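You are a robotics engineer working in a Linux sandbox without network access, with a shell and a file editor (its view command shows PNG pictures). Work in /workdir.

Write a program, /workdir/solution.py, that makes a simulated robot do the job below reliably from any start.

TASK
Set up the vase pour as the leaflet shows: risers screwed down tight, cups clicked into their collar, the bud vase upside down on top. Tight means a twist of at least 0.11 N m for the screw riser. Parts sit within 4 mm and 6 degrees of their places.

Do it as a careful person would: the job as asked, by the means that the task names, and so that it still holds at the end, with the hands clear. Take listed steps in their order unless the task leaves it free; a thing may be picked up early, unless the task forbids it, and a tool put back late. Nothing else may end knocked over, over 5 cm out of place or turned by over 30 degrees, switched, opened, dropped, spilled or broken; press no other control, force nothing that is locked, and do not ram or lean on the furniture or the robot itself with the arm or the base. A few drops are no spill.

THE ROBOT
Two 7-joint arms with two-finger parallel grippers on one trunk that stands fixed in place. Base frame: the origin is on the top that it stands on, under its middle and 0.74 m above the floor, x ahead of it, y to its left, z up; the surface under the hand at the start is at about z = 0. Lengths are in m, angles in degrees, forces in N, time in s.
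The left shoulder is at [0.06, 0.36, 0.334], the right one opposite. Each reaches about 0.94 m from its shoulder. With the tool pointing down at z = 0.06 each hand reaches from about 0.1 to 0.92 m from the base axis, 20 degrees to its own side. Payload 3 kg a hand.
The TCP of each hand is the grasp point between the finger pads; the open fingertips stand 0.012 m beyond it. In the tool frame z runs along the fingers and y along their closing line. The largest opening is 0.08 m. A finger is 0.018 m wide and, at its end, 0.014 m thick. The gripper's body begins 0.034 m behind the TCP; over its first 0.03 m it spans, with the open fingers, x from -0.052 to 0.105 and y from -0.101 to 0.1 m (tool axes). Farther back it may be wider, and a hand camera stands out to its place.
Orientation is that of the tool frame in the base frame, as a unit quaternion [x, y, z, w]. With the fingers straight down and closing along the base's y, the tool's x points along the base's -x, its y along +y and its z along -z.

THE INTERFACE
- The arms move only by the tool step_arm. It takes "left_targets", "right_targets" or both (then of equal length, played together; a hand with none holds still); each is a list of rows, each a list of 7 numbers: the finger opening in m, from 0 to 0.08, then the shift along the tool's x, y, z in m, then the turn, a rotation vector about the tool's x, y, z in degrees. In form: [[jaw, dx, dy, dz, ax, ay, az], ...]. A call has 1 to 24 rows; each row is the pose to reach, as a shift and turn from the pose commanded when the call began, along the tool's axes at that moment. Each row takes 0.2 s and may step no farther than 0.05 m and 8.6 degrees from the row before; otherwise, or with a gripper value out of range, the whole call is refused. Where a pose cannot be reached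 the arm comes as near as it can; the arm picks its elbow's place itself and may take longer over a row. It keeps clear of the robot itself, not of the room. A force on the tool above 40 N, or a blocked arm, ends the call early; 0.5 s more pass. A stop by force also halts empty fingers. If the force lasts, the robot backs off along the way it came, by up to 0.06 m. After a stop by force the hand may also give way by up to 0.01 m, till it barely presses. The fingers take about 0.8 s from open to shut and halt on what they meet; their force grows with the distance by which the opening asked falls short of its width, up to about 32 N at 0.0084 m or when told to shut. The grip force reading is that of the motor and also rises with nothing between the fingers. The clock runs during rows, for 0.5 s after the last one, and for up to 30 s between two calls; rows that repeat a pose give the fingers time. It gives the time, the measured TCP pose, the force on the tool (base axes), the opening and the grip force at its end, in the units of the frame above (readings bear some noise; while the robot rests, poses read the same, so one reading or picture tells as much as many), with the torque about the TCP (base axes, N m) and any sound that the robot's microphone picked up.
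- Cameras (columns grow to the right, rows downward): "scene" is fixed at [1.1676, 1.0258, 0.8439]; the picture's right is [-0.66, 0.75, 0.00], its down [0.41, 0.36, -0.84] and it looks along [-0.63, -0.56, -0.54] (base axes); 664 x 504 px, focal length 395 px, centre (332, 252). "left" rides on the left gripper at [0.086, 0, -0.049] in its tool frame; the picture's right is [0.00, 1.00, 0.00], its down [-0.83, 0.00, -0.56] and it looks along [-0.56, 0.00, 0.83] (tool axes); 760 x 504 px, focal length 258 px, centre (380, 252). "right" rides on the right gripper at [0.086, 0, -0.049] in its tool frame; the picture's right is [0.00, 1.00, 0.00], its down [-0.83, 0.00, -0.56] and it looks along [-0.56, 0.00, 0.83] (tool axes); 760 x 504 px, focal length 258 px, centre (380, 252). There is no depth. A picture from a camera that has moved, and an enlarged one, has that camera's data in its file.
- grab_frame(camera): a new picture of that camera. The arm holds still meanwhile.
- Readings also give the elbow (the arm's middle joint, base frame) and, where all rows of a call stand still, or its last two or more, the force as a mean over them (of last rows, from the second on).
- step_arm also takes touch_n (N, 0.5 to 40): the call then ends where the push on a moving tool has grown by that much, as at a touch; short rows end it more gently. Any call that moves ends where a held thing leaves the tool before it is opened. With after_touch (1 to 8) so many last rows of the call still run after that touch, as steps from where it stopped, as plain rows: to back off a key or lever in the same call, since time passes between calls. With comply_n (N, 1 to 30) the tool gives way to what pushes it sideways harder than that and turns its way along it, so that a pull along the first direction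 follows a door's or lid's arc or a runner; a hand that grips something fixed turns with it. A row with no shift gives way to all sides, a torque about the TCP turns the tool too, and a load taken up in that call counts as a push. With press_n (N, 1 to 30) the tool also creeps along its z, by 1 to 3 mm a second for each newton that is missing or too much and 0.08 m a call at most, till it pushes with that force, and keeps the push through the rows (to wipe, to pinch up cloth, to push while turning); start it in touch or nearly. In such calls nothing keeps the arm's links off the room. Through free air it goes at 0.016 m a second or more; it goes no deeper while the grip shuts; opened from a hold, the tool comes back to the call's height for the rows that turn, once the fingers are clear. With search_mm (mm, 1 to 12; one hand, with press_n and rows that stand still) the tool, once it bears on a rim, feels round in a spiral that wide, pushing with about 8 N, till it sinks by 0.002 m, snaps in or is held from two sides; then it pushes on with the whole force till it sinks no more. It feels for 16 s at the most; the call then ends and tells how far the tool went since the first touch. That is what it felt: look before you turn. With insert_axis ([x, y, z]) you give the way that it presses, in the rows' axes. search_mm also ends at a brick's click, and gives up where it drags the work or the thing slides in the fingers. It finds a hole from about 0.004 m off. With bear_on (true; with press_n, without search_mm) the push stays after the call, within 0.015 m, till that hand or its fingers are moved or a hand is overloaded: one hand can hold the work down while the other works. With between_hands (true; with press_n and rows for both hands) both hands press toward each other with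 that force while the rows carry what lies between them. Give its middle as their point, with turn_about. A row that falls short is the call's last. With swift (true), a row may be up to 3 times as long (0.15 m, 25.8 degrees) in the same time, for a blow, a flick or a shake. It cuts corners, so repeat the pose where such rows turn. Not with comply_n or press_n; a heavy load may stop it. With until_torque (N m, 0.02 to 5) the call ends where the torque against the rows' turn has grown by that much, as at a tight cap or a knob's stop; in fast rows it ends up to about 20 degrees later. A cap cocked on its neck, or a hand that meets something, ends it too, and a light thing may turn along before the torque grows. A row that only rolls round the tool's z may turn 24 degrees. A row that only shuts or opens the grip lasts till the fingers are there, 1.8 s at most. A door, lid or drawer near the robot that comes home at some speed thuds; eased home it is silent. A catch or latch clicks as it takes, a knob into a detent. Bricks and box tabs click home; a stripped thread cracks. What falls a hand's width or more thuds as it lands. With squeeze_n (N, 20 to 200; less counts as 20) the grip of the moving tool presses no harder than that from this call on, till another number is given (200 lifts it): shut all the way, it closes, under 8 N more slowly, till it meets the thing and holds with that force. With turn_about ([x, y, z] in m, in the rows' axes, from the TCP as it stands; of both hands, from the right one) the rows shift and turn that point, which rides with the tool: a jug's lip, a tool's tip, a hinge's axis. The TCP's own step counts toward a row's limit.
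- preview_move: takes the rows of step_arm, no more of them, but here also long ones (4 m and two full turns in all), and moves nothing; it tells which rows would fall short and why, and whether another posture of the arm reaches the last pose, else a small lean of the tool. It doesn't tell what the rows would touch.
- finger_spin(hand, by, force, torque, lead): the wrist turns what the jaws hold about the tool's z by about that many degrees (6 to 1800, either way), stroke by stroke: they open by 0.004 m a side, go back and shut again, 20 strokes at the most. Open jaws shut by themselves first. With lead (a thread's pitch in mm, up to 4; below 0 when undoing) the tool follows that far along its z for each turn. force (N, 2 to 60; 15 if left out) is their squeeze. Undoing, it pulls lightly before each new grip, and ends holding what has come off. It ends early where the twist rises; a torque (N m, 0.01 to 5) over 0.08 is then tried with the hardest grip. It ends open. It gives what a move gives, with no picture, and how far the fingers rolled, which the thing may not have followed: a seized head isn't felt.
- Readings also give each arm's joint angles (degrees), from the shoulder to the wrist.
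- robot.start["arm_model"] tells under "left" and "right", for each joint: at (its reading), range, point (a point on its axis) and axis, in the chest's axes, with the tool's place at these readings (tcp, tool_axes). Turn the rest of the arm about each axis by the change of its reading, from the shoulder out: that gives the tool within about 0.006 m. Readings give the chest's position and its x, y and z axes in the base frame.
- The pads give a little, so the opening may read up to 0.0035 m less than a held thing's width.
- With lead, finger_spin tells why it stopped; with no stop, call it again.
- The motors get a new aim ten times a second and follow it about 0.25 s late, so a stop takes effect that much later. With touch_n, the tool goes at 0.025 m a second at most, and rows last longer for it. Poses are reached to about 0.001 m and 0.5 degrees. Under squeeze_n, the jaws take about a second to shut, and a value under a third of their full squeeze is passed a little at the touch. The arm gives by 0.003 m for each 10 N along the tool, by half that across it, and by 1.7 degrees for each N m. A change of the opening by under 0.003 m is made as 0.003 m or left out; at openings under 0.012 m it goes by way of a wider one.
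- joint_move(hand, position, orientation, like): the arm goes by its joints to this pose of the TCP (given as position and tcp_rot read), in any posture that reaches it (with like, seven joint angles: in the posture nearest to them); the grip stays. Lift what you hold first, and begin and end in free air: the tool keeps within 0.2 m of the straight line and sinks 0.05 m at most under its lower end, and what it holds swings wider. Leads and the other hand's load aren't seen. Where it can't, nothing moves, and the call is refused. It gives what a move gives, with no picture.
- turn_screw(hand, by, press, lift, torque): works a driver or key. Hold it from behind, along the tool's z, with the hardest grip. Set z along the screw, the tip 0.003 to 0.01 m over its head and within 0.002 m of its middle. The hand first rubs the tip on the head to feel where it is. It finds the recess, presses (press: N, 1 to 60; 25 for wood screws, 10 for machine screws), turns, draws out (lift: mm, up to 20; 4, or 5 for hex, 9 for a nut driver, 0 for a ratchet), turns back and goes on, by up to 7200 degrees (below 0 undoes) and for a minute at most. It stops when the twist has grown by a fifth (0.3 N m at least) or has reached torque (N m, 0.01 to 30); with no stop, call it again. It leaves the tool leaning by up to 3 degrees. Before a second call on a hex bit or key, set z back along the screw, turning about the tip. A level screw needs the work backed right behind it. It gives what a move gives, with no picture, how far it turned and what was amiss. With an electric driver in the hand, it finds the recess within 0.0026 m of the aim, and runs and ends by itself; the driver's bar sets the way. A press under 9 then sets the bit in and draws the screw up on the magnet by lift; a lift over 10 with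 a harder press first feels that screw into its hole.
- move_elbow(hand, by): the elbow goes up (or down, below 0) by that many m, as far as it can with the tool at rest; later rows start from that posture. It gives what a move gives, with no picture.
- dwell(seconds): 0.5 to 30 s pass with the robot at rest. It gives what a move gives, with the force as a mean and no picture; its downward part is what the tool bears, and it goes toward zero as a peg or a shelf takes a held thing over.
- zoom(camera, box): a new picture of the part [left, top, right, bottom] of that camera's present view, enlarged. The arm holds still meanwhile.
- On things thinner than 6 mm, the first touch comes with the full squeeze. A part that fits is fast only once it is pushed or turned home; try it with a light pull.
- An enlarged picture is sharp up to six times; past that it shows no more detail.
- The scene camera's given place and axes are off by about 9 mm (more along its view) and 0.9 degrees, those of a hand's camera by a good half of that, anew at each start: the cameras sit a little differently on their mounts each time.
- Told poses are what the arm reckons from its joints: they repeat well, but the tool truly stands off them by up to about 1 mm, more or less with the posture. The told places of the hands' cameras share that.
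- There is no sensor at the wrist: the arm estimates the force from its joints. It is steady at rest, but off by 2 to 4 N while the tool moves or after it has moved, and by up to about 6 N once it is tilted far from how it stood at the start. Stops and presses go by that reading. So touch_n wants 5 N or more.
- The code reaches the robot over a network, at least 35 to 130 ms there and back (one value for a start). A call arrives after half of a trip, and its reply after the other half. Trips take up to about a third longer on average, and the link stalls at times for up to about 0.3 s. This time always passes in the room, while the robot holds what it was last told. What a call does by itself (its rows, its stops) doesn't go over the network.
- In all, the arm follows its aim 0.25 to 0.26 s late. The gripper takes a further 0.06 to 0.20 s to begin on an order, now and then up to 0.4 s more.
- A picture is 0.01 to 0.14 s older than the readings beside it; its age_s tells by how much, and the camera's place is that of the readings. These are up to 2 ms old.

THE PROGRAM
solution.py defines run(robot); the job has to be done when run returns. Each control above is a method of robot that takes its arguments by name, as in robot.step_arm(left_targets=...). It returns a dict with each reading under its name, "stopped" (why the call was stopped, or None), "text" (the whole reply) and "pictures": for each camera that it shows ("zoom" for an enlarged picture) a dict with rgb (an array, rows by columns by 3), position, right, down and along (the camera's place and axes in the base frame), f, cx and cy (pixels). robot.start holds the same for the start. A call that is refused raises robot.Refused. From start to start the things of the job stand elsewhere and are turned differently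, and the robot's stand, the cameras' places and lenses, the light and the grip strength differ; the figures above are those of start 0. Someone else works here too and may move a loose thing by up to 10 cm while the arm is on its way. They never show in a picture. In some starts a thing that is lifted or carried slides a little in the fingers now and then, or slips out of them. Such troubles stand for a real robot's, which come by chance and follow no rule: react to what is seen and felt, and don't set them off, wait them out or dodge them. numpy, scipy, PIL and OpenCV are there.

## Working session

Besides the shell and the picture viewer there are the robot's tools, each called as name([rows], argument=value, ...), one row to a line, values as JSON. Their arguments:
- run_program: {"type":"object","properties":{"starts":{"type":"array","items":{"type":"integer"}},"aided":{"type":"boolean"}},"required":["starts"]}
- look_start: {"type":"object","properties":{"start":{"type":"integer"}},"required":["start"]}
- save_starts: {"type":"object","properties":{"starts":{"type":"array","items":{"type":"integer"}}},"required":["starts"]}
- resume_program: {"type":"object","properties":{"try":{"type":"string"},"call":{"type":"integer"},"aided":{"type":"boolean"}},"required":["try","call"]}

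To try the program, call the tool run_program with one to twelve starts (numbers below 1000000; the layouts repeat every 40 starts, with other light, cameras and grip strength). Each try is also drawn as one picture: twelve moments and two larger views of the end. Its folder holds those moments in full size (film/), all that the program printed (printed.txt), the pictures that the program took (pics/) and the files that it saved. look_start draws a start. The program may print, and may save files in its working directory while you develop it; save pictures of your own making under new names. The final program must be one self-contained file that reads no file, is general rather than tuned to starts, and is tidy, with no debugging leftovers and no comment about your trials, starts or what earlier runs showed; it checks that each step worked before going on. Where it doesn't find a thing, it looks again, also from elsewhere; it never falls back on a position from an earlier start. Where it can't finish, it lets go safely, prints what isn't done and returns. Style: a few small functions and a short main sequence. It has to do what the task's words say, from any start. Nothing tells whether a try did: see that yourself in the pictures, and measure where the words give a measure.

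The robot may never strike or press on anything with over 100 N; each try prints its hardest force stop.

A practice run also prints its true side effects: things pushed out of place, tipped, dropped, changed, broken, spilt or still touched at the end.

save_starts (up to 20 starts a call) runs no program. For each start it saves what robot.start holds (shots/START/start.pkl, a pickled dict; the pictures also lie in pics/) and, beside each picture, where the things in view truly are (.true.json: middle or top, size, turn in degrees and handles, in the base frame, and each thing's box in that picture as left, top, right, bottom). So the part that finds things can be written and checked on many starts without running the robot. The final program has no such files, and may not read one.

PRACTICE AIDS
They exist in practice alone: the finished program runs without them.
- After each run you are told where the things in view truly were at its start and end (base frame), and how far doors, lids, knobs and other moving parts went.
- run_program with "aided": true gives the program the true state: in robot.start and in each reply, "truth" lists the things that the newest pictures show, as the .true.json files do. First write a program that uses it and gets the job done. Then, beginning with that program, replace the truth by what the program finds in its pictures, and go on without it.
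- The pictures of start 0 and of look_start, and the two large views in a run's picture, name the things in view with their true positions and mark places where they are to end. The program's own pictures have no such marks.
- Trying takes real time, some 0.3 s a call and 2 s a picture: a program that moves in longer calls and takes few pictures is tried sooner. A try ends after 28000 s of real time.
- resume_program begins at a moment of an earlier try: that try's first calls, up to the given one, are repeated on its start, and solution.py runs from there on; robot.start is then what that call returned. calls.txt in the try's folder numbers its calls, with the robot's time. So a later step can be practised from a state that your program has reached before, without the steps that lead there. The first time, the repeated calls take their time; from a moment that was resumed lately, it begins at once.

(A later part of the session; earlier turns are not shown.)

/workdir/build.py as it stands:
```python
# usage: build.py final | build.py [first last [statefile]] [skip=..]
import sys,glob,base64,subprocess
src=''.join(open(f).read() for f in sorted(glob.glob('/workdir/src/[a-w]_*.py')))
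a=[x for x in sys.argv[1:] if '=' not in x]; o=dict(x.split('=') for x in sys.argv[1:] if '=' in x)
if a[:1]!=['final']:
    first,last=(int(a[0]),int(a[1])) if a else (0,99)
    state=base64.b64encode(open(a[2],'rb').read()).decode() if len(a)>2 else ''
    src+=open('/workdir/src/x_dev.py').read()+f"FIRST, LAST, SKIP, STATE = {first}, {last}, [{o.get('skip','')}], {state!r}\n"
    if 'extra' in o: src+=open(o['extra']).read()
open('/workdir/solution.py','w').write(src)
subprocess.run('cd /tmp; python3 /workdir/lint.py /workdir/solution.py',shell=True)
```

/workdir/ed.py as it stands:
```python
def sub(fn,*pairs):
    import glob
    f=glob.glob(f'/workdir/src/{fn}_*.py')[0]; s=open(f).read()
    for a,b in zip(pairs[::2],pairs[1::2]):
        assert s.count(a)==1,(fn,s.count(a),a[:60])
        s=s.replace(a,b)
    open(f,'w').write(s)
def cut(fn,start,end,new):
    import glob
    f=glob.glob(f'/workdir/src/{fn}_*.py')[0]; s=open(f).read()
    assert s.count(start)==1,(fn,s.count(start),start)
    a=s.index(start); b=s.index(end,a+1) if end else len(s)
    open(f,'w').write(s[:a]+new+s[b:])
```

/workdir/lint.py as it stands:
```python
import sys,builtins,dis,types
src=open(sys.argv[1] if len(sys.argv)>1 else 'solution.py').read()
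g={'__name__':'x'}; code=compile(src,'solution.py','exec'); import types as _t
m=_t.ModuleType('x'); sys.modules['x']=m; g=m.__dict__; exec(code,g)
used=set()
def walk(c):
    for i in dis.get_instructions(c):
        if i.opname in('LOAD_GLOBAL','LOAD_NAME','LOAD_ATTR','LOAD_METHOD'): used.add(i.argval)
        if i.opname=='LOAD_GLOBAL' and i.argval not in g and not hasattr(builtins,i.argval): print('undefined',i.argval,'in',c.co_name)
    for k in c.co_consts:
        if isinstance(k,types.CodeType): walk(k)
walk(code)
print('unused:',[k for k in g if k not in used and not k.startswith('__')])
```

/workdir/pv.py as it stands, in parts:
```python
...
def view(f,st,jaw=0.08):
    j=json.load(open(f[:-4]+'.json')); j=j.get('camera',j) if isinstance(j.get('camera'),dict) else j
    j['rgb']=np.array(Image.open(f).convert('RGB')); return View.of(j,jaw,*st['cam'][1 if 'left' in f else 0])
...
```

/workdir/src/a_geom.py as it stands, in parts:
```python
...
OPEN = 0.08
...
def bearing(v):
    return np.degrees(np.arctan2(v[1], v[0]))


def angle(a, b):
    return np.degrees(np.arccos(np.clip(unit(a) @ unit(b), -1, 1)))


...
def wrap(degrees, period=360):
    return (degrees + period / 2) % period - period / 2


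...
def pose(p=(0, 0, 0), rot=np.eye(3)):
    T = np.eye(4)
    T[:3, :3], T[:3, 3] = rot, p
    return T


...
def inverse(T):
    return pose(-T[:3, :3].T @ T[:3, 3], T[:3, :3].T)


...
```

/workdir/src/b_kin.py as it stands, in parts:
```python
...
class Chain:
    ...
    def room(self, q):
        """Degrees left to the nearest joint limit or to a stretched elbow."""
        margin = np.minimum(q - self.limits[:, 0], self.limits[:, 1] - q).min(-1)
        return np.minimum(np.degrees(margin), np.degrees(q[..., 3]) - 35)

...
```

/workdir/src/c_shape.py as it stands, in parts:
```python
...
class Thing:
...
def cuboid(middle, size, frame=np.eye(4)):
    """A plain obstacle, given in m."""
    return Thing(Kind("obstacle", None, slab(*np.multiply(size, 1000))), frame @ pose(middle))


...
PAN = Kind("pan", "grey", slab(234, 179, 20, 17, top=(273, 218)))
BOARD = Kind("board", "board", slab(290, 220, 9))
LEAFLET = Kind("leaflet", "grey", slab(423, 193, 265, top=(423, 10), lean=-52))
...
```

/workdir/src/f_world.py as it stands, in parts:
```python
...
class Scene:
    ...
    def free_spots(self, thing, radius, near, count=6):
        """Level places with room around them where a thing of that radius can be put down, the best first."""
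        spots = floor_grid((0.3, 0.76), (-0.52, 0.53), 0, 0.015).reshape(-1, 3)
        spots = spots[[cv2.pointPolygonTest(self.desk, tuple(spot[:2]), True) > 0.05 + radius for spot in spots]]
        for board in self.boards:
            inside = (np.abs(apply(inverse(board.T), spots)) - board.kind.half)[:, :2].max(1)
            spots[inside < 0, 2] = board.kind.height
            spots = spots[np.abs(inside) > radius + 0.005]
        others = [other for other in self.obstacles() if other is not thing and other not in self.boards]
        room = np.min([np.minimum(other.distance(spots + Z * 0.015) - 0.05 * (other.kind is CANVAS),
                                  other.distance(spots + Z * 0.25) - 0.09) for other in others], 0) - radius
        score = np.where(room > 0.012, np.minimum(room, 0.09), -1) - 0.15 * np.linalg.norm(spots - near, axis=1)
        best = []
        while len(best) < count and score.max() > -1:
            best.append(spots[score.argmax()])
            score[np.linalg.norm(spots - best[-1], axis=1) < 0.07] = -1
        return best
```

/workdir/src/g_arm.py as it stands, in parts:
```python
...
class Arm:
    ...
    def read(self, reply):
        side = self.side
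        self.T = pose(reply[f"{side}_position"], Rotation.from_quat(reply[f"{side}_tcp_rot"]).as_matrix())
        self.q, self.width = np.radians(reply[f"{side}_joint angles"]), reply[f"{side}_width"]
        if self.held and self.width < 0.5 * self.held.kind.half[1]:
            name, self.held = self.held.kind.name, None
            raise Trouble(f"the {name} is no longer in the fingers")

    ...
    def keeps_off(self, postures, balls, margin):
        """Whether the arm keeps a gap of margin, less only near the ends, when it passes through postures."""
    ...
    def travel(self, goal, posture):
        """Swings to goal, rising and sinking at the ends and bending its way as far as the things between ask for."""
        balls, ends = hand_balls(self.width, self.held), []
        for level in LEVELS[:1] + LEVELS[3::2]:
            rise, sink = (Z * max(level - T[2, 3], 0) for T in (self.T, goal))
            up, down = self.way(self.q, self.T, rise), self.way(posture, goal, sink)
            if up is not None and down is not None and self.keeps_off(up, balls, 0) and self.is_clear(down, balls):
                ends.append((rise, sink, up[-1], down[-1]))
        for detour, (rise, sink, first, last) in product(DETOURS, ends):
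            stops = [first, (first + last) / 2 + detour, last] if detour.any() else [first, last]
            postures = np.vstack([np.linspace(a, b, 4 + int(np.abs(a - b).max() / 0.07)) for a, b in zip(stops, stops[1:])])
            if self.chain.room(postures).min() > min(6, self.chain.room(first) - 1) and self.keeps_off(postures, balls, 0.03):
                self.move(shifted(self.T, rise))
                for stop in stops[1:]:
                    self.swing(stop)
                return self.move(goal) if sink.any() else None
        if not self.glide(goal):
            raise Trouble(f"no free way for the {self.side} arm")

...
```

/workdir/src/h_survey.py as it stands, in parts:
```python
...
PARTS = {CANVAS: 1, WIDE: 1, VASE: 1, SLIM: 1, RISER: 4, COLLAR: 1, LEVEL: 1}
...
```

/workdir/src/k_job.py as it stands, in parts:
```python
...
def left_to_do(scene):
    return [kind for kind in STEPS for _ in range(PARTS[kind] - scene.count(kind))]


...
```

```bash
cd /workdir && python3 - <<'EOF'
from ed import *
sub('g','''            if self.chain.room(postures).min() > min(6, self.chain.room(first) - 1) and self.keeps_off(postures, balls, 0.03):
''','''            room = self.chain.room(postures)
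            if room.min() > min(7, room[0], room[-1]) - 1 and self.keeps_off(postures, balls, 0.03):
''')
sub('f','''        score = np.where(room > 0.012, np.minimum(room, 0.09), -1) - 0.15 * np.linalg.norm(spots - near, axis=1)
''','''        cramped = np.maximum(0.44 - np.hypot(spots[:, 0] - 0.06, np.abs(spots[:, 1]) - 0.36), 0)
        score = np.where(room > 0.012, np.minimum(room, 0.09), -1) - 0.15 * np.linalg.norm(spots - near, axis=1) - 0.6 * cramped
''')
EOF
cat > src/x_dev.py <<'EOF'


# ---- development logging
import pickle, time, base64, traceback, builtins
LOGF = open('log.txt', 'w'); DEV = dict(truth=[], clock=0, n=0, views=[], arms=None, k=0)
def log(*a):
    builtins.print('%d|%.0f' % (DEV['n'], DEV['clock']), *a, file=LOGF, flush=True)
def print(*a):
    log('PRINT', *a); builtins.print(*a)
TN = {'riser': 'screw riser', 'slim cup': 'slim cup', 'wide cup': 'wide cup', 'collar': 'cup collar', 'vase': 'bud vase', 'level': 'pocket level', 'canvas': 'white canvas', 'pan': 'drip pan'}
def mm(v): return '[' + ' '.join('%.1f' % (x * 1000) for x in v) + ']'
def truth_of(th):
    T = [t for t in DEV['truth'] if t['name'] == TN.get(th.kind.name)]
    return min(T, key=lambda t: np.linalg.norm(t['centre'] - th.middle)) if T else None
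def versus(th):
    s = '%s %s tilt %.1f yaw %.1f' % (th.kind.name, mm(th.middle), angle(th.axis, Z), bearing(th.axis if th.kind.round else th.T[:3, 0]))
    if t := truth_of(th):
        s += ' | err %s tilt %s yaw %s' % (mm(th.middle - t['centre'] + (0.004 * Z if th.kind is PAN else 0)), t['tilt'], t['yaw'])
    return s
def wrapfn(owner, name, after):
    inner = owner[name] if isinstance(owner, dict) else getattr(owner, name)
    def outer(*a, **k):
        r = inner(*a, **k); after(r, *a, **k); return r
    owner.__setitem__(name, outer) if isinstance(owner, dict) else setattr(owner, name, outer)
class Spy:
    def __init__(s, robot): s.robot = robot; s.start = robot.start; s.Refused = robot.Refused
    def __getattr__(s, name):
        def f(**k):
            try: r = getattr(s.robot, name)(**k)
            except s.Refused as e:
                log('  refused', name, e, k if name == 'joint_move' else ''); raise
            DEV['n'] += 1
            DEV['clock'] = r.get('clock', DEV['clock'])
            if r.get('truth') and name == 'grab_frame': DEV['truth'] = r['truth']
            if name != 'grab_frame':
                sides = [x for x in ('right', 'left') if x + '_targets' in k or k.get('hand') == x]
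                extra = [l for l in r['text'].split('\n') if l and not l.startswith(('left_', 'right_', 'chest', 'clock', 'head', 'left joints', 'right joints'))]
                opt = {a: b for a, b in k.items() if a not in ('left_targets', 'right_targets', 'hand', 'position', 'orientation', 'like', 'insert_axis')}
                off = ''
                if name == 'joint_move':
                    d = np.abs(np.array(k['like']) - r[k['hand'] + '_joint angles']).max()
                    if d > 8: off = 'OFF POSTURE %s vs %s' % (np.round(k['like']), r[k['hand'] + '_joint angles'])
                log('  ', name if not off and not extra else name.replace('joint_', 'j'), opt or '', *('%s %s w%.1f F%s' % (x[0], mm(r[x + '_position']), r[x + '_width'] * 1000, r[x + '_force']) for x in sides), extra or '', off)
            return r
        return f
G = globals()
wrapfn(G, 'refit', lambda r, th, v, d=None: log('refit', versus(r[0]), 'sup %.2f' % r[1], 'moved', mm(r[0].middle - th.middle)))
wrapfn(G, 'plan_pick', lambda r, arm, th, *a: log('plan', arm.side, th.kind.name, 'tool tilt %.0f cam z %.2f pitch %.0f at %s' % (angle((r[1] @ r[0])[:3, 2], -Z), (r[1] @ r[0])[2, 0], angle(r[0][:3, 2], -Z), mm((r[1] @ r[0])[:3, 3]))))
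def dump(tag, **k):
    pickle.dump(k, open('%s_%03d.pkl' % (tag, DEV['n']), 'wb'))
def raw(v): return dict(rgb=cv2.imencode('.png', v.rgb)[1], told=v.told, f=v.f, middle=v.middle, jaw=v.jaw, fix=v.fix, gain=v.gain)
def after_look(view, arm):
    if arm.held:
        th = Thing(arm.held.kind, arm.T @ arm.held.T); t = truth_of(th); first = arm.grasp is None or DEV.get('grasped') is not arm.grasp
        view.dev = dict(view=raw(view), tool=arm.T, held=arm.held.T, kind=th.kind.name, truth=t, n=DEV['n'])
        if t: log('held', versus(th), 'truth-expected in tool', mm(arm.T[:3, :3].T @ (t['centre'] - th.middle)))
wrapfn(Arm, 'look', after_look)
_sight = sight_held
def sight_held(arm, view):
    th = Thing(arm.held.kind, arm.T @ arm.held.T); t = truth_of(th)
    dump('held', **view.dev, grasp=arm.grasp[1].dev)
    if REAL_SIGHT or not DEV['truth']:
        r = _sight(arm, view); log('held seen: changed %.1f' % (r * 1000), versus(Thing(th.kind, arm.T @ arm.held.T))); return r
    if t and np.linalg.norm(t['centre'] - th.middle) > 0.004:
        log('SLID by truth')
        arm.held = Thing(th.kind, inverse(arm.T) @ pose(t['centre'], th.T[:3, :3])); return 1
    return 0
REAL_SIGHT = False
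wrapfn(G, 'follow_pan', lambda r, sc, v: log('pan', versus(sc.pan)))
wrapfn(G, 'feel_top', lambda r, *a: log('top at %.1f' % (r * 1000)))
wrapfn(G, 'plan_carry', lambda r, arms, c, p: log('carry', r[1], 'turn %.0f' % wrap(bearing(r[0][:3, 0]) - bearing(c.T[:3, 0])), [(mm((c.T @ g)[:3, 3]), round(angle(g[:3, 2], -Z)), round(float(g[2, 0]), 2)) for g, _ in r[2]]))
wrapfn(G, 'lay_canvas', lambda r, arms, c, p: log('laid', versus(c), 'place', mm(p[:3, 3])))
wrapfn(G, 'touch_down', lambda r, *a, **k: log('lowered, above goal %.1f' % (r * 1000)))
def after_survey(r, arms, sc):
    log('survey', *('\n     ' + versus(t) for t in [sc.pan, *sc.loose])); save_state(arms, sc, 's')
wrapfn(G, 'survey', after_survey)
def save_state(arms, scene, tag):
    def tt(t): return (t.kind.name, t.T, t.kind.half)
    st = dict(cam=[(a.fix, a.gain) for a in arms], pan=scene.pan.T, desk=scene.desk, **{k: [tt(t) for t in getattr(scene, k)] for k in ('fixed', 'boards', 'built', 'loose')})
    pickle.dump(st, open('state_%s_call%d.pkl' % (tag, DEV['n']), 'wb'))
def load_state(arms, scene, blob):
    st = pickle.loads(base64.b64decode(blob)); K = {k.name: k for k in (*PARTS, PAN, BOARD, LEAFLET)}
    for a, (f, g) in zip(arms, st['cam']): a.fix, a.gain = f, g; a.jaw = OPEN if a.width > 0.078 else a.width
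    scene.pan, scene.desk = Thing(PAN, st['pan']), st['desk']
    for k in ('fixed', 'boards', 'built', 'loose'):
        setattr(scene, k, [Thing(K[n], T) if n in K else cuboid((0, 0, 0), 2 * h, T) for n, T, h in st[k]])
class Enough(Exception): pass
_do_next, _run = do_next, run
def do_next(arms, scene, trouble):
    if STATE and not scene.pan: load_state(arms, scene, STATE)
    if len(scene.built) >= LAST: raise Enough
    log('=== STEP', len(scene.built) + 1, left_to_do(scene)[0].name, 'cpu %.0f' % time.process_time())
    _do_next(arms, scene, trouble); save_state(arms, scene, len(scene.built))
def run(robot):
    try: _run(Spy(robot))
    except Enough: pass
    except Exception:
        log(traceback.format_exc()); raise
    log('END cpu %.0f' % time.process_time())
EOF
python3 - <<'EOF'
s=open('/workdir/build.py').read()
s=s.replace("# usage: build.py final | build.py [first last [statefile]] [skip=..]","# usage: build.py final | build.py [last [statefile]] [extra=..]")
s=s.replace("first,last=(int(a[0]),int(a[1])) if a else (0,99)","last=int(a[0]) if a else 99").replace("open(a[2],'rb').read()).decode() if len(a)>2","open(a[1],'rb').read()).decode() if len(a)>1")
s=s.replace("""f"FIRST, LAST, SKIP, STATE = {first}, {last}, [{o.get('skip','')}], {state!r}\\n\"""","""f"LAST, STATE = {last}, {state!r}\\n\"""")
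open('/workdir/build.py','w').write(s)
EOF
cat build.py; python3 build.py; grep -c "" runs/017_start12/calls.txt; grep -n -i "refus" runs/017_start14/calls.txt runs/017_start12/calls.txt | head -5; grep REFUSED runs/017_start14/log.txt | cut -c1-200; tail -3 runs/017_start14/calls.txt;  tail -2 runs/017_start14/log.txt
```

```text
# usage: build.py final | build.py [last [statefile]] [extra=..]
import sys,glob,base64,subprocess
src=''.join(open(f).read() for f in sorted(glob.glob('/workdir/src/[a-w]_*.py')))
a=[x for x in sys.argv[1:] if '=' not in x]; o=dict(x.split('=') for x in sys.argv[1:] if '=' in x)
if a[:1]!=['final']:
    last=int(a[0]) if a else 99
    state=base64.b64encode(open(a[1],'rb').read()).decode() if len(a)>1 else ''
    src+=open('/workdir/src/x_dev.py').read()+f"LAST, STATE = {last}, {state!r}\n"
    if 'extra' in o: src+=open(o['extra']).read()
open('/workdir/solution.py','w').write(src)
subprocess.run('cd /tmp; python3 /workdir/lint.py /workdir/solution.py',shell=True)
unused: []
185
529|1446   REFUSED joint_move it found no way there; nothing moved
586 1537.7 s joint_move
587 1537.8 s grab_frame
588 1540.5 s joint_move
589|1540    joint_move  l [419.9 460.2 340.6] w79.6 F[0.9, 1.3, 0.7] Tz0.19 
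589|1540 END cpu 74
```

run_program(starts=[0,1,2,3,4,5,6,7,9,12,15,16], aided=true)

```text
start 0: the program crashed; ended at 115 s after 62 calls; force stops 0; side effects: vp riser1 is still touched; picture: runs/019_start0/film.png
truly, at the start (base frame, m): drip pan middle [0.529, 0.01, 0.014], turned -153.0 degrees; white canvas middle [0.583, 0.303, 0.045], turned 88.0 degrees; pocket level middle [0.6, -0.212, 0.023], turned -173.0 degrees; wide cup middle [0.395, 0.333, 0.047], turned -55.0 degrees; bud vase middle [0.377, 0.509, 0.027], turned -168.0 degrees; screw riser middle [0.679, -0.376, 0.026], turned -74.0 degrees; screw riser middle [0.662, -0.277, 0.026], turned 133.0 degrees; screw riser middle [0.571, -0.392, 0.026], turned 23.0 degrees; screw riser middle [0.591, -0.274, 0.026], turned 149.0 degrees; cup collar middle [0.472, -0.364, 0.022], turned 97.0 degrees; slim cup middle [0.511, -0.241, 0.026], turned 176.0 degrees; parts board middle [0.54, -0.295, 0.005], turned 97.0 degrees; parts board middle [0.533, 0.305, 0.025], turned 88.0 degrees; paint-stained t-shirt middle [0.29, -0.535, 0.054], its own corners (two of the hem, then the upper outer ends) [[0.269, -0.629, 0.002], [0.273, -0.592, 0.001], [0.368, -0.634, 0.021], [0.306, -0.63, 0.002]], the middle of its top edge [0.289, -0.486, 0.099], 12% lying open
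truly, at the end (base frame, m): drip pan middle [0.529, 0.01, 0.014], turned -153.0 degrees; white canvas middle [0.583, 0.303, 0.045], turned 88.0 degrees; pocket level middle [0.6, -0.212, 0.023], turned -173.0 degrees; wide cup middle [0.395, 0.333, 0.047], turned -55.0 degrees; bud vase middle [0.377, 0.509, 0.027], turned -168.0 degrees; screw riser middle [0.568, 0.073, 0.07], turned -180.0 degrees; screw riser middle [0.662, -0.277, 0.026], turned 133.0 degrees; screw riser middle [0.571, -0.392, 0.026], turned 23.0 degrees; screw riser middle [0.591, -0.274, 0.026], turned 149.0 degrees; cup collar middle [0.472, -0.364, 0.022], turned 97.0 degrees; slim cup middle [0.511, -0.241, 0.026], turned 176.0 degrees; parts board middle [0.533, 0.305, 0.025], turned 88.0 degrees; leaflet middle [0.19, 0.039, 0.133], turned 82.0 degrees; parts board middle [0.54, -0.295, 0.005], turned 97.0 degrees
Traceback (most recent call last):
  File "solution.py", line 1780, in run
    try: _run(Spy(robot))
         ~~~~^^^^^^^^^^^^
  File "solution.py", line 1675, in run
    do_next(arms, scene, trouble)
    ~~~~~~~^^^^^^^^^^^^^^^^^^^^^^
  File "solution.py", line 1778, in do_next
    _do_next(arms, scene, trouble); save_state(arms, scene, len(scene.built))
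    ~~~~~~~~^^^^^^^^^^^^^^^^^^^^^^
  File "solution.py", line 1663, in do_next
    part = STEPS[kind](arms, scene, kind)
  File "solution.py", line 1595, in fit_riser
    arm, riser = bring(arms, scene, kind)
                 ~~~~~^^^^^^^^^^^^^^^^^^^
  File "solution.py", line 1528, in bring
    return arm, seat(arm, hover(arm, like_frames(kind, place), depth, scene.part(base)), depth)
                          ~~~~~^^^^^^^^^^^^^^^^^^^^^^^^^^^^^^^^^^^^^^^^^^^^^^^^^^^^^^^^
  File "solution.py", line 1263, in hover
    if sight_held(arm, view) < 0.004:
       ~~~~~~~~~~^^^^^^^^^^^
  File "solution.py", line 1746, in sight_held
    dump('held', **view.dev, grasp=arm.grasp[1].dev)
                                   ^^^^^^^^^^^^^^^^
AttributeError: 'View' object has no attribute 'dev'

start 1: the program crashed; ended at 114 s after 59 calls; force stops 0; side effects: vp riser4 is still touched; picture: runs/019_start1/film.png
truly, at the start (base frame, m): drip pan middle [0.457, 0.027, 0.014], turned -167.0 degrees; white canvas middle [0.497, 0.344, 0.045], turned 88.0 degrees; pocket level middle [0.532, -0.183, 0.023], turned -169.0 degrees; wide cup middle [0.356, 0.268, 0.047], turned -174.0 degrees; bud vase middle [0.334, 0.379, 0.061], turned 11.0 degrees; screw riser middle [0.592, -0.302, 0.026], turned 114.0 degrees; screw riser middle [0.585, -0.244, 0.032], turned 101.0 degrees; screw riser middle [0.526, -0.332, 0.032], turned 101.0 degrees; screw riser middle [0.418, -0.185, 0.026], turned 2.0 degrees; cup collar middle [0.454, -0.391, 0.021], turned -75.0 degrees; slim cup middle [0.438, -0.266, 0.026], turned 77.0 degrees; parts board middle [0.478, -0.27, 0.005], turned 101.0 degrees; parts board middle [0.447, 0.346, 0.025], turned 88.0 degrees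; leaflet middle [0.163, -0.047, 0.133], turned 88.0 degrees; paint-stained t-shirt middle [0.24, -0.535, 0.054], its own corners (two of the hem, then the upper outer ends) [[0.219, -0.629, 0.002], [0.223, -0.592, 0.001], [0.318, -0.634, 0.021], [0.256, -0.63, 0.002]], the middle of its top edge [0.239, -0.486, 0.099], 12% lying open
truly, at the end (base frame, m): drip pan middle [0.457, 0.027, 0.014], turned -167.0 degrees; white canvas middle [0.497, 0.344, 0.045], turned 88.0 degrees; pocket level middle [0.532, -0.183, 0.023], turned -169.0 degrees; wide cup middle [0.356, 0.268, 0.047], turned -174.0 degrees; bud vase middle [0.334, 0.379, 0.061], turned 11.0 degrees; screw riser middle [0.513, 0.079, 0.071], turned 90.0 degrees; parts board middle [0.447, 0.346, 0.025], turned 88.0 degrees; parts board middle [0.478, -0.27, 0.005], turned 101.0 degrees; leaflet middle [0.163, -0.047, 0.133], turned 88.0 degrees
Traceback (most recent call last):
  File "solution.py", line 1780, in run
    try: _run(Spy(robot))
         ~~~~^^^^^^^^^^^^
  File "solution.py", line 1675, in run
    do_next(arms, scene, trouble)
    ~~~~~~~^^^^^^^^^^^^^^^^^^^^^^
  File "solution.py", line 1778, in do_next
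    _do_next(arms, scene, trouble); save_state(arms, scene, len(scene.built))
    ~~~~~~~~^^^^^^^^^^^^^^^^^^^^^^
  File "solution.py", line 1663, in do_next
    part = STEPS[kind](arms, scene, kind)
  File "solution.py", line 1595, in fit_riser
    arm, riser = bring(arms, scene, kind)
                 ~~~~~^^^^^^^^^^^^^^^^^^^
  File "solution.py", line 1528, in bring
    return arm, seat(arm, hover(arm, like_frames(kind, place), depth, scene.part(base)), depth)
                          ~~~~~^^^^^^^^^^^^^^^^^^^^^^^^^^^^^^^^^^^^^^^^^^^^^^^^^^^^^^^^
  File "solution.py", line 1263, in hover
    if sight_held(arm, view) < 0.004:
       ~~~~~~~~~~^^^^^^^^^^^
  File "solution.py", line 1746, in sight_held
    dump('held', **view.dev, grasp=arm.grasp[1].dev)
                                   ^^^^^^^^^^^^^^^^
AttributeError: 'View' object has no attribute 'dev'

start 2: the program crashed; ended at 107 s after 60 calls; force stops 0; side effects: vp riser3 is still touched; picture: runs/019_start2/film.png
truly, at the start (base frame, m): drip pan middle [0.572, 0.057, 0.014], turned 4.0 degrees; white canvas middle [0.634, 0.35, 0.045], turned 89.0 degrees; pocket level middle [0.626, -0.174, 0.023], turned 77.0 degrees; wide cup middle [0.485, 0.415, 0.047], turned -171.0 degrees; bud vase middle [0.369, 0.304, 0.052], turned -143.0 degrees; screw riser middle [0.694, -0.245, 0.026], turned -149.0 degrees; screw riser middle [0.699, -0.173, 0.026], turned -135.0 degrees; screw riser middle [0.636, -0.279, 0.032], turned 95.0 degrees; screw riser middle [0.524, -0.317, 0.026], turned 95.0 degrees; cup collar middle [0.535, -0.243, 0.022], turned 6.0 degrees; slim cup middle [0.511, -0.18, 0.067], turned 95.0 degrees; parts board middle [0.584, 0.351, 0.025], turned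 89.0 degrees; parts board middle [0.595, -0.213, 0.005], turned 95.0 degrees; paint-stained t-shirt middle [0.34, -0.485, 0.054], its own corners (two of the hem, then the upper outer ends) [[0.319, -0.579, 0.002], [0.323, -0.542, 0.001], [0.418, -0.583, 0.021], [0.356, -0.58, 0.002]], the middle of its top edge [0.339, -0.436, 0.099], 12% lying open; leaflet middle [0.258, 0.022, 0.133], turned 101.0 degrees
truly, at the end (base frame, m): drip pan middle [0.572, 0.057, 0.014], turned 4.0 degrees; white canvas middle [0.634, 0.35, 0.045], turned 89.0 degrees; pocket level middle [0.626, -0.174, 0.023], turned 77.0 degrees; wide cup middle [0.485, 0.415, 0.047], turned -171.0 degrees; bud vase middle [0.369, 0.304, 0.052], turned -143.0 degrees; screw riser middle [0.694, -0.245, 0.026], turned -149.0 degrees; screw riser middle [0.699, -0.173, 0.026], turned -135.0 degrees; screw riser middle [0.512, 0.015, 0.072], turned 95.0 degrees; screw riser middle [0.524, -0.317, 0.026], turned 95.0 degrees; cup collar middle [0.535, -0.243, 0.022], turned 6.0 degrees; slim cup middle [0.511, -0.18, 0.067], turned 95.0 degrees; leaflet middle [0.258, 0.022, 0.133], turned 101.0 degrees; parts board middle [0.595, -0.213, 0.005], turned 95.0 degrees; parts board middle [0.584, 0.351, 0.025], turned 89.0 degrees
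Traceback (most recent call last):
  File "solution.py", line 1780, in run
    try: _run(Spy(robot))
         ~~~~^^^^^^^^^^^^
  File "solution.py", line 1675, in run
    do_next(arms, scene, trouble)
    ~~~~~~~^^^^^^^^^^^^^^^^^^^^^^
  File "solution.py", line 1778, in do_next
    _do_next(arms, scene, trouble); save_state(arms, scene, len(scene.built))
    ~~~~~~~~^^^^^^^^^^^^^^^^^^^^^^
  File "solution.py", line 1663, in do_next
    part = STEPS[kind](arms, scene, kind)
  File "solution.py", line 1595, in fit_riser
    arm, riser = bring(arms, scene, kind)
                 ~~~~~^^^^^^^^^^^^^^^^^^^
  File "solution.py", line 1528, in bring
    return arm, seat(arm, hover(arm, like_frames(kind, place), depth, scene.part(base)), depth)
                          ~~~~~^^^^^^^^^^^^^^^^^^^^^^^^^^^^^^^^^^^^^^^^^^^^^^^^^^^^^^^^
  File "solution.py", line 1263, in hover
    if sight_held(arm, view) < 0.004:
       ~~~~~~~~~~^^^^^^^^^^^
  File "solution.py", line 1746, in sight_held
    dump('held', **view.dev, grasp=arm.grasp[1].dev)
                                   ^^^^^^^^^^^^^^^^
AttributeError: 'View' object has no attribute 'dev'

start 3: the program crashed; ended at 113 s after 65 calls; force stops 0; side effects: vp riser1 is still touched; picture: runs/019_start3/film.png
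truly, at the start (base frame, m): drip pan middle [0.56, 0.06, 0.014], turned 90.0 degrees; white canvas middle [0.625, 0.354, 0.045], turned 89.0 degrees; pocket level middle [0.703, -0.217, 0.023], turned 128.0 degrees; wide cup middle [0.458, 0.293, 0.047], turned 174.0 degrees; bud vase middle [0.332, 0.343, 0.028], turned -166.0 degrees; screw riser middle [0.648, -0.109, 0.021], turned 173.0 degrees; screw riser middle [0.562, -0.228, 0.026], turned 45.0 degrees; screw riser middle [0.624, -0.244, 0.026], turned -103.0 degrees; screw riser middle [0.7, -0.315, 0.026], turned 8.0 degrees; cup collar middle [0.534, -0.309, 0.022], turned 96.0 degrees; slim cup middle [0.55, -0.143, 0.026], turned 47.0 degrees; parts board middle [0.575, 0.355, 0.025], turned 89.0 degrees; parts board middle [0.601, -0.241, 0.005], turned 96.0 degrees; leaflet middle [0.267, -0.043, 0.133], turned 80.0 degrees; paint-stained t-shirt middle [0.34, -0.485, 0.054], its own corners (two of the hem, then the upper outer ends) [[0.319, -0.579, 0.002], [0.323, -0.542, 0.001], [0.418, -0.583, 0.021], [0.356, -0.58, 0.002]], the middle of its top edge [0.339, -0.436, 0.099], 12% lying open
truly, at the end (base frame, m): drip pan middle [0.56, 0.06, 0.014], turned 90.0 degrees; white canvas middle [0.625, 0.354, 0.045], turned 89.0 degrees; pocket level middle [0.703, -0.217, 0.023], turned 128.0 degrees; wide cup middle [0.458, 0.293, 0.047], turned 174.0 degrees; bud vase middle [0.332, 0.343, 0.028], turned -166.0 degrees; screw riser middle [0.615, -0.386, 0.037], turned 180.0 degrees; screw riser middle [0.562, -0.228, 0.026], turned 45.0 degrees; screw riser middle [0.624, -0.244, 0.026], turned -103.0 degrees; screw riser middle [0.7, -0.315, 0.026], turned 8.0 degrees; cup collar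 middle [0.534, -0.309, 0.022], turned 96.0 degrees; slim cup middle [0.55, -0.143, 0.026], turned 47.0 degrees; parts board middle [0.601, -0.241, 0.005], turned 96.0 degrees; paint-stained t-shirt middle [0.34, -0.485, 0.054], its own corners (two of the hem, then the upper outer ends) [[0.319, -0.579, 0.002], [0.323, -0.542, 0.001], [0.418, -0.583, 0.021], [0.356, -0.58, 0.002]], the middle of its top edge [0.339, -0.436, 0.099], 12% lying open; parts board middle [0.575, 0.355, 0.025], turned 89.0 degrees; parts board middle [0.4, -0.23, -0.304], turned 90.0 degrees
Setback: no room to handle the riser
Traceback (most recent call last):
  File "solution.py", line 1780, in run
    try: _run(Spy(robot))
         ~~~~^^^^^^^^^^^^
  File "solution.py", line 1675, in run
    do_next(arms, scene, trouble)
    ~~~~~~~^^^^^^^^^^^^^^^^^^^^^^
  File "solution.py", line 1778, in do_next
    _do_next(arms, scene, trouble); save_state(arms, scene, len(scene.built))
    ~~~~~~~~^^^^^^^^^^^^^^^^^^^^^^
  File "solution.py", line 1658, in do_next
    make_room(arms, scene, trouble.point)
    ~~~~~~~~~^^^^^^^^^^^^^^^^^^^^^^^^^^^^
  File "solution.py", line 1318, in make_room
    scene.cleared = shift_to_spot(arm, thing, 2 * thing.middle - point, {tilt, -tilt % 360}).middle
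                    ~~~~~~~~~~~~~^^^^^^^^^^^^^^^^^^^^^^^^^^^^^^^^^^^^^^^^^^^^^^^^^^^^^^^^^^^
  File "solution.py", line 1301, in shift_to_spot
    return put_down(arm, goals)
  File "solution.py", line 1289, in put_down
    tool = hover(arm, goals)
  File "solution.py", line 1263, in hover
    if sight_held(arm, view) < 0.004:
       ~~~~~~~~~~^^^^^^^^^^^
  File "solution.py", line 1746, in sight_held
    dump('held', **view.dev, grasp=arm.grasp[1].dev)
                                   ^^^^^^^^^^^^^^^^
AttributeError: 'View' object has no attribute 'dev'

start 4: the program crashed; ended at 110 s after 63 calls; force stops 0; side effects: vp riser4 is still touched; picture: runs/019_start4/film.png
truly, at the start (base frame, m): drip pan middle [0.546, 0.072, 0.014], turned 94.0 degrees; white canvas middle [0.639, 0.385, 0.045], turned 93.0 degrees; pocket level middle [0.694, -0.209, 0.023], turned 18.0 degrees; wide cup middle [0.377, 0.446, 0.038], turned 143.0 degrees; bud vase middle [0.455, 0.306, 0.061], turned -67.0 degrees; screw riser middle [0.695, -0.283, 0.026], turned 120.0 degrees; screw riser middle [0.634, -0.303, 0.026], turned 149.0 degrees; screw riser middle [0.56, -0.235, 0.026], turned 163.0 degrees; screw riser middle [0.598, -0.089, 0.017], turned -72.0 degrees; cup collar middle [0.671, -0.13, 0.022], turned 17.0 degrees; slim cup middle [0.539, -0.164, 0.026], turned -123.0 degrees; parts board middle [0.583, -0.241, 0.005], turned 106.0 degrees; parts board middle [0.589, 0.383, 0.025], turned 93.0 degrees; paint-stained t-shirt middle [0.34, -0.485, 0.054], its own corners (two of the hem, then the upper outer ends) [[0.319, -0.579, 0.002], [0.323, -0.542, 0.001], [0.418, -0.584, 0.021], [0.356, -0.58, 0.002]], the middle of its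 top edge [0.339, -0.436, 0.099], 12% lying open; leaflet middle [0.237, 0.014, 0.133], turned 95.0 degrees
truly, at the end (base frame, m): drip pan middle [0.546, 0.072, 0.014], turned 94.0 degrees; white canvas middle [0.639, 0.385, 0.045], turned 93.0 degrees; pocket level middle [0.694, -0.209, 0.023], turned 18.0 degrees; wide cup middle [0.377, 0.446, 0.038], turned 143.0 degrees; bud vase middle [0.455, 0.306, 0.061], turned -67.0 degrees; screw riser middle [0.695, -0.283, 0.026], turned 120.0 degrees; screw riser middle [0.634, -0.303, 0.026], turned 149.0 degrees; screw riser middle [0.56, -0.235, 0.026], turned 163.0 degrees; screw riser middle [0.48, -0.22, 0.046], turned -89.0 degrees; cup collar middle [0.671, -0.13, 0.022], turned 17.0 degrees; slim cup middle [0.539, -0.164, 0.026], turned -123.0 degrees; parts board middle [0.583, -0.241, 0.005], turned 106.0 degrees; paint-stained t-shirt middle [0.34, -0.485, 0.054], its own corners (two of the hem, then the upper outer ends) [[0.319, -0.579, 0.002], [0.323, -0.542, 0.001], [0.418, -0.584, 0.021], [0.356, -0.58, 0.002]], the middle of its top edge [0.339, -0.436, 0.099], 12% lying open; parts board middle [0.589, 0.383, 0.025], turned 93.0 degrees; leaflet middle [0.237, 0.014, 0.133], turned 95.0 degrees
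Setback: no room to handle the riser
Traceback (most recent call last):
  File "solution.py", line 1780, in run
    try: _run(Spy(robot))
         ~~~~^^^^^^^^^^^^
  File "solution.py", line 1675, in run
    do_next(arms, scene, trouble)
    ~~~~~~~^^^^^^^^^^^^^^^^^^^^^^
  File "solution.py", line 1778, in do_next
    _do_next(arms, scene, trouble); save_state(arms, scene, len(scene.built))
    ~~~~~~~~^^^^^^^^^^^^^^^^^^^^^^
  File "solution.py", line 1658, in do_next
    make_room(arms, scene, trouble.point)
    ~~~~~~~~~^^^^^^^^^^^^^^^^^^^^^^^^^^^^
  File "solution.py", line 1318, in make_room
    scene.cleared = shift_to_spot(arm, thing, 2 * thing.middle - point, {tilt, -tilt % 360}).middle
                    ~~~~~~~~~~~~~^^^^^^^^^^^^^^^^^^^^^^^^^^^^^^^^^^^^^^^^^^^^^^^^^^^^^^^^^^^
  File "solution.py", line 1301, in shift_to_spot
    return put_down(arm, goals)
  File "solution.py", line 1289, in put_down
    tool = hover(arm, goals)
  File "solution.py", line 1263, in hover
    if sight_held(arm, view) < 0.004:
       ~~~~~~~~~~^^^^^^^^^^^
  File "solution.py", line 1746, in sight_held
    dump('held', **view.dev, grasp=arm.grasp[1].dev)
                                   ^^^^^^^^^^^^^^^^
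AttributeError: 'View' object has no attribute 'dev'

start 5: the program crashed; ended at 116 s after 59 calls; force stops 0; side effects: vp riser4 is still touched; picture: runs/019_start5/film.png
truly, at the start (base frame, m): drip pan middle [0.547, -0.01, 0.014], turned -15.0 degrees; white canvas middle [0.585, 0.31, 0.045], turned 91.0 degrees; pocket level middle [0.6, -0.205, 0.023], turned -180.0 degrees; wide cup middle [0.329, 0.37, 0.038], turned -90.0 degrees; bud vase middle [0.439, 0.352, 0.061], turned 91.0 degrees; screw riser middle [0.689, -0.372, 0.023], turned -97.0 degrees; screw riser middle [0.671, -0.275, 0.026], turned 86.0 degrees; screw riser middle [0.633, -0.328, 0.026], turned -87.0 degrees; screw riser middle [0.593, -0.481, 0.017], turned 72.0 degrees; cup collar middle [0.49, -0.343, 0.022], turned -53.0 degrees; slim cup middle [0.499, -0.237, 0.026], turned -24.0 degrees; parts board middle [0.53, -0.28, 0.005], turned 90.0 degrees; parts board middle [0.535, 0.309, 0.025], turned 91.0 degrees; paint-stained t-shirt middle [0.29, -0.535, 0.054], its own corners (two of the hem, then the upper outer ends) [[0.269, -0.629, 0.002], [0.273, -0.592, 0.001], [0.368, -0.633, 0.021], [0.306, -0.63, 0.002]], the middle of its top edge [0.289, -0.486, 0.099], 12% lying open; leaflet middle [0.207, -0.09, 0.133], turned 85.0 degrees
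truly, at the end (base frame, m): drip pan middle [0.547, -0.01, 0.014], turned -15.0 degrees; white canvas middle [0.585, 0.31, 0.045], turned 91.0 degrees; pocket level middle [0.6, -0.205, 0.023], turned -180.0 degrees; wide cup middle [0.329, 0.37, 0.038], turned -90.0 degrees; bud vase middle [0.439, 0.352, 0.061], turned 91.0 degrees; screw riser middle [0.689, -0.372, 0.023], turned -97.0 degrees; screw riser middle [0.671, -0.275, 0.026], turned 86.0 degrees; screw riser middle [0.633, -0.328, 0.026], turned -87.0 degrees; screw riser middle [0.476, -0.03, 0.07], turned -163.0 degrees; slim cup middle [0.499, -0.237, 0.026], turned -24.0 degrees; parts board middle [0.53, -0.28, 0.005], turned 90.0 degrees; leaflet middle [0.207, -0.09, 0.133], turned 85.0 degrees; parts board middle [0.535, 0.309, 0.025], turned 91.0 degrees
Traceback (most recent call last):
  File "solution.py", line 1780, in run
    try: _run(Spy(robot))
         ~~~~^^^^^^^^^^^^
  File "solution.py", line 1675, in run
    do_next(arms, scene, trouble)
    ~~~~~~~^^^^^^^^^^^^^^^^^^^^^^
  File "solution.py", line 1778, in do_next
    _do_next(arms, scene, trouble); save_state(arms, scene, len(scene.built))
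    ~~~~~~~~^^^^^^^^^^^^^^^^^^^^^^
  File "solution.py", line 1663, in do_next
    part = STEPS[kind](arms, scene, kind)
  File "solution.py", line 1595, in fit_riser
    arm, riser = bring(arms, scene, kind)
                 ~~~~~^^^^^^^^^^^^^^^^^^^
  File "solution.py", line 1528, in bring
    return arm, seat(arm, hover(arm, like_frames(kind, place), depth, scene.part(base)), depth)
                          ~~~~~^^^^^^^^^^^^^^^^^^^^^^^^^^^^^^^^^^^^^^^^^^^^^^^^^^^^^^^^
  File "solution.py", line 1263, in hover
    if sight_held(arm, view) < 0.004:
       ~~~~~~~~~~^^^^^^^^^^^
  File "solution.py", line 1746, in sight_held
    dump('held', **view.dev, grasp=arm.grasp[1].dev)
                                   ^^^^^^^^^^^^^^^^
AttributeError: 'View' object has no attribute 'dev'

start 6: the program crashed; ended at 110 s after 59 calls; force stops 0; side effects: vp riser2 is still touched; picture: runs/019_start6/film.png
truly, at the start (base frame, m): drip pan middle [0.571, -0.049, 0.014], turned -6.0 degrees; white canvas middle [0.646, 0.263, 0.045], turned 100.0 degrees; pocket level middle [0.557, -0.222, 0.023], turned -23.0 degrees; wide cup middle [0.483, 0.173, 0.047], turned 154.0 degrees; bud vase middle [0.363, 0.297, 0.028], turned 100.0 degrees; screw riser middle [0.658, -0.394, 0.026], turned 165.0 degrees; screw riser middle [0.697, -0.255, 0.026], turned -147.0 degrees; screw riser middle [0.626, -0.308, 0.026], turned -175.0 degrees; screw riser middle [0.698, -0.336, 0.026], turned 131.0 degrees; cup collar middle [0.566, -0.417, 0.022], turned -4.0 degrees; slim cup middle [0.55, -0.277, 0.026], turned 49.0 degrees; parts board middle [0.596, 0.254, 0.025], turned 100.0 degrees; parts board middle [0.588, -0.333, 0.005], turned 75.0 degrees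; paint-stained t-shirt middle [0.34, -0.585, 0.054], its own corners (two of the hem, then the upper outer ends) [[0.319, -0.679, 0.002], [0.323, -0.642, 0.001], [0.418, -0.683, 0.021], [0.356, -0.68, 0.002]], the middle of its top edge [0.339, -0.536, 0.099], 12% lying open; leaflet middle [0.242, -0.034, 0.133], turned 109.0 degrees
truly, at the end (base frame, m): drip pan middle [0.571, -0.049, 0.014], turned -6.0 degrees; white canvas middle [0.646, 0.263, 0.045], turned 100.0 degrees; pocket level middle [0.557, -0.222, 0.023], turned -23.0 degrees; wide cup middle [0.483, 0.173, 0.047], turned 154.0 degrees; bud vase middle [0.363, 0.297, 0.028], turned 100.0 degrees; screw riser middle [0.504, -0.08, 0.07], turned -105.0 degrees; slim cup middle [0.55, -0.277, 0.026], turned 49.0 degrees; leaflet middle [0.242, -0.034, 0.133], turned 109.0 degrees; parts board middle [0.588, -0.333, 0.005], turned 75.0 degrees; parts board middle [0.596, 0.254, 0.025], turned 100.0 degrees
Traceback (most recent call last):
  File "solution.py", line 1780, in run
    try: _run(Spy(robot))
         ~~~~^^^^^^^^^^^^
  File "solution.py", line 1675, in run
    do_next(arms, scene, trouble)
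    ~~~~~~~^^^^^^^^^^^^^^^^^^^^^^
  File "solution.py", line 1778, in do_next
    _do_next(arms, scene, trouble); save_state(arms, scene, len(scene.built))
    ~~~~~~~~^^^^^^^^^^^^^^^^^^^^^^
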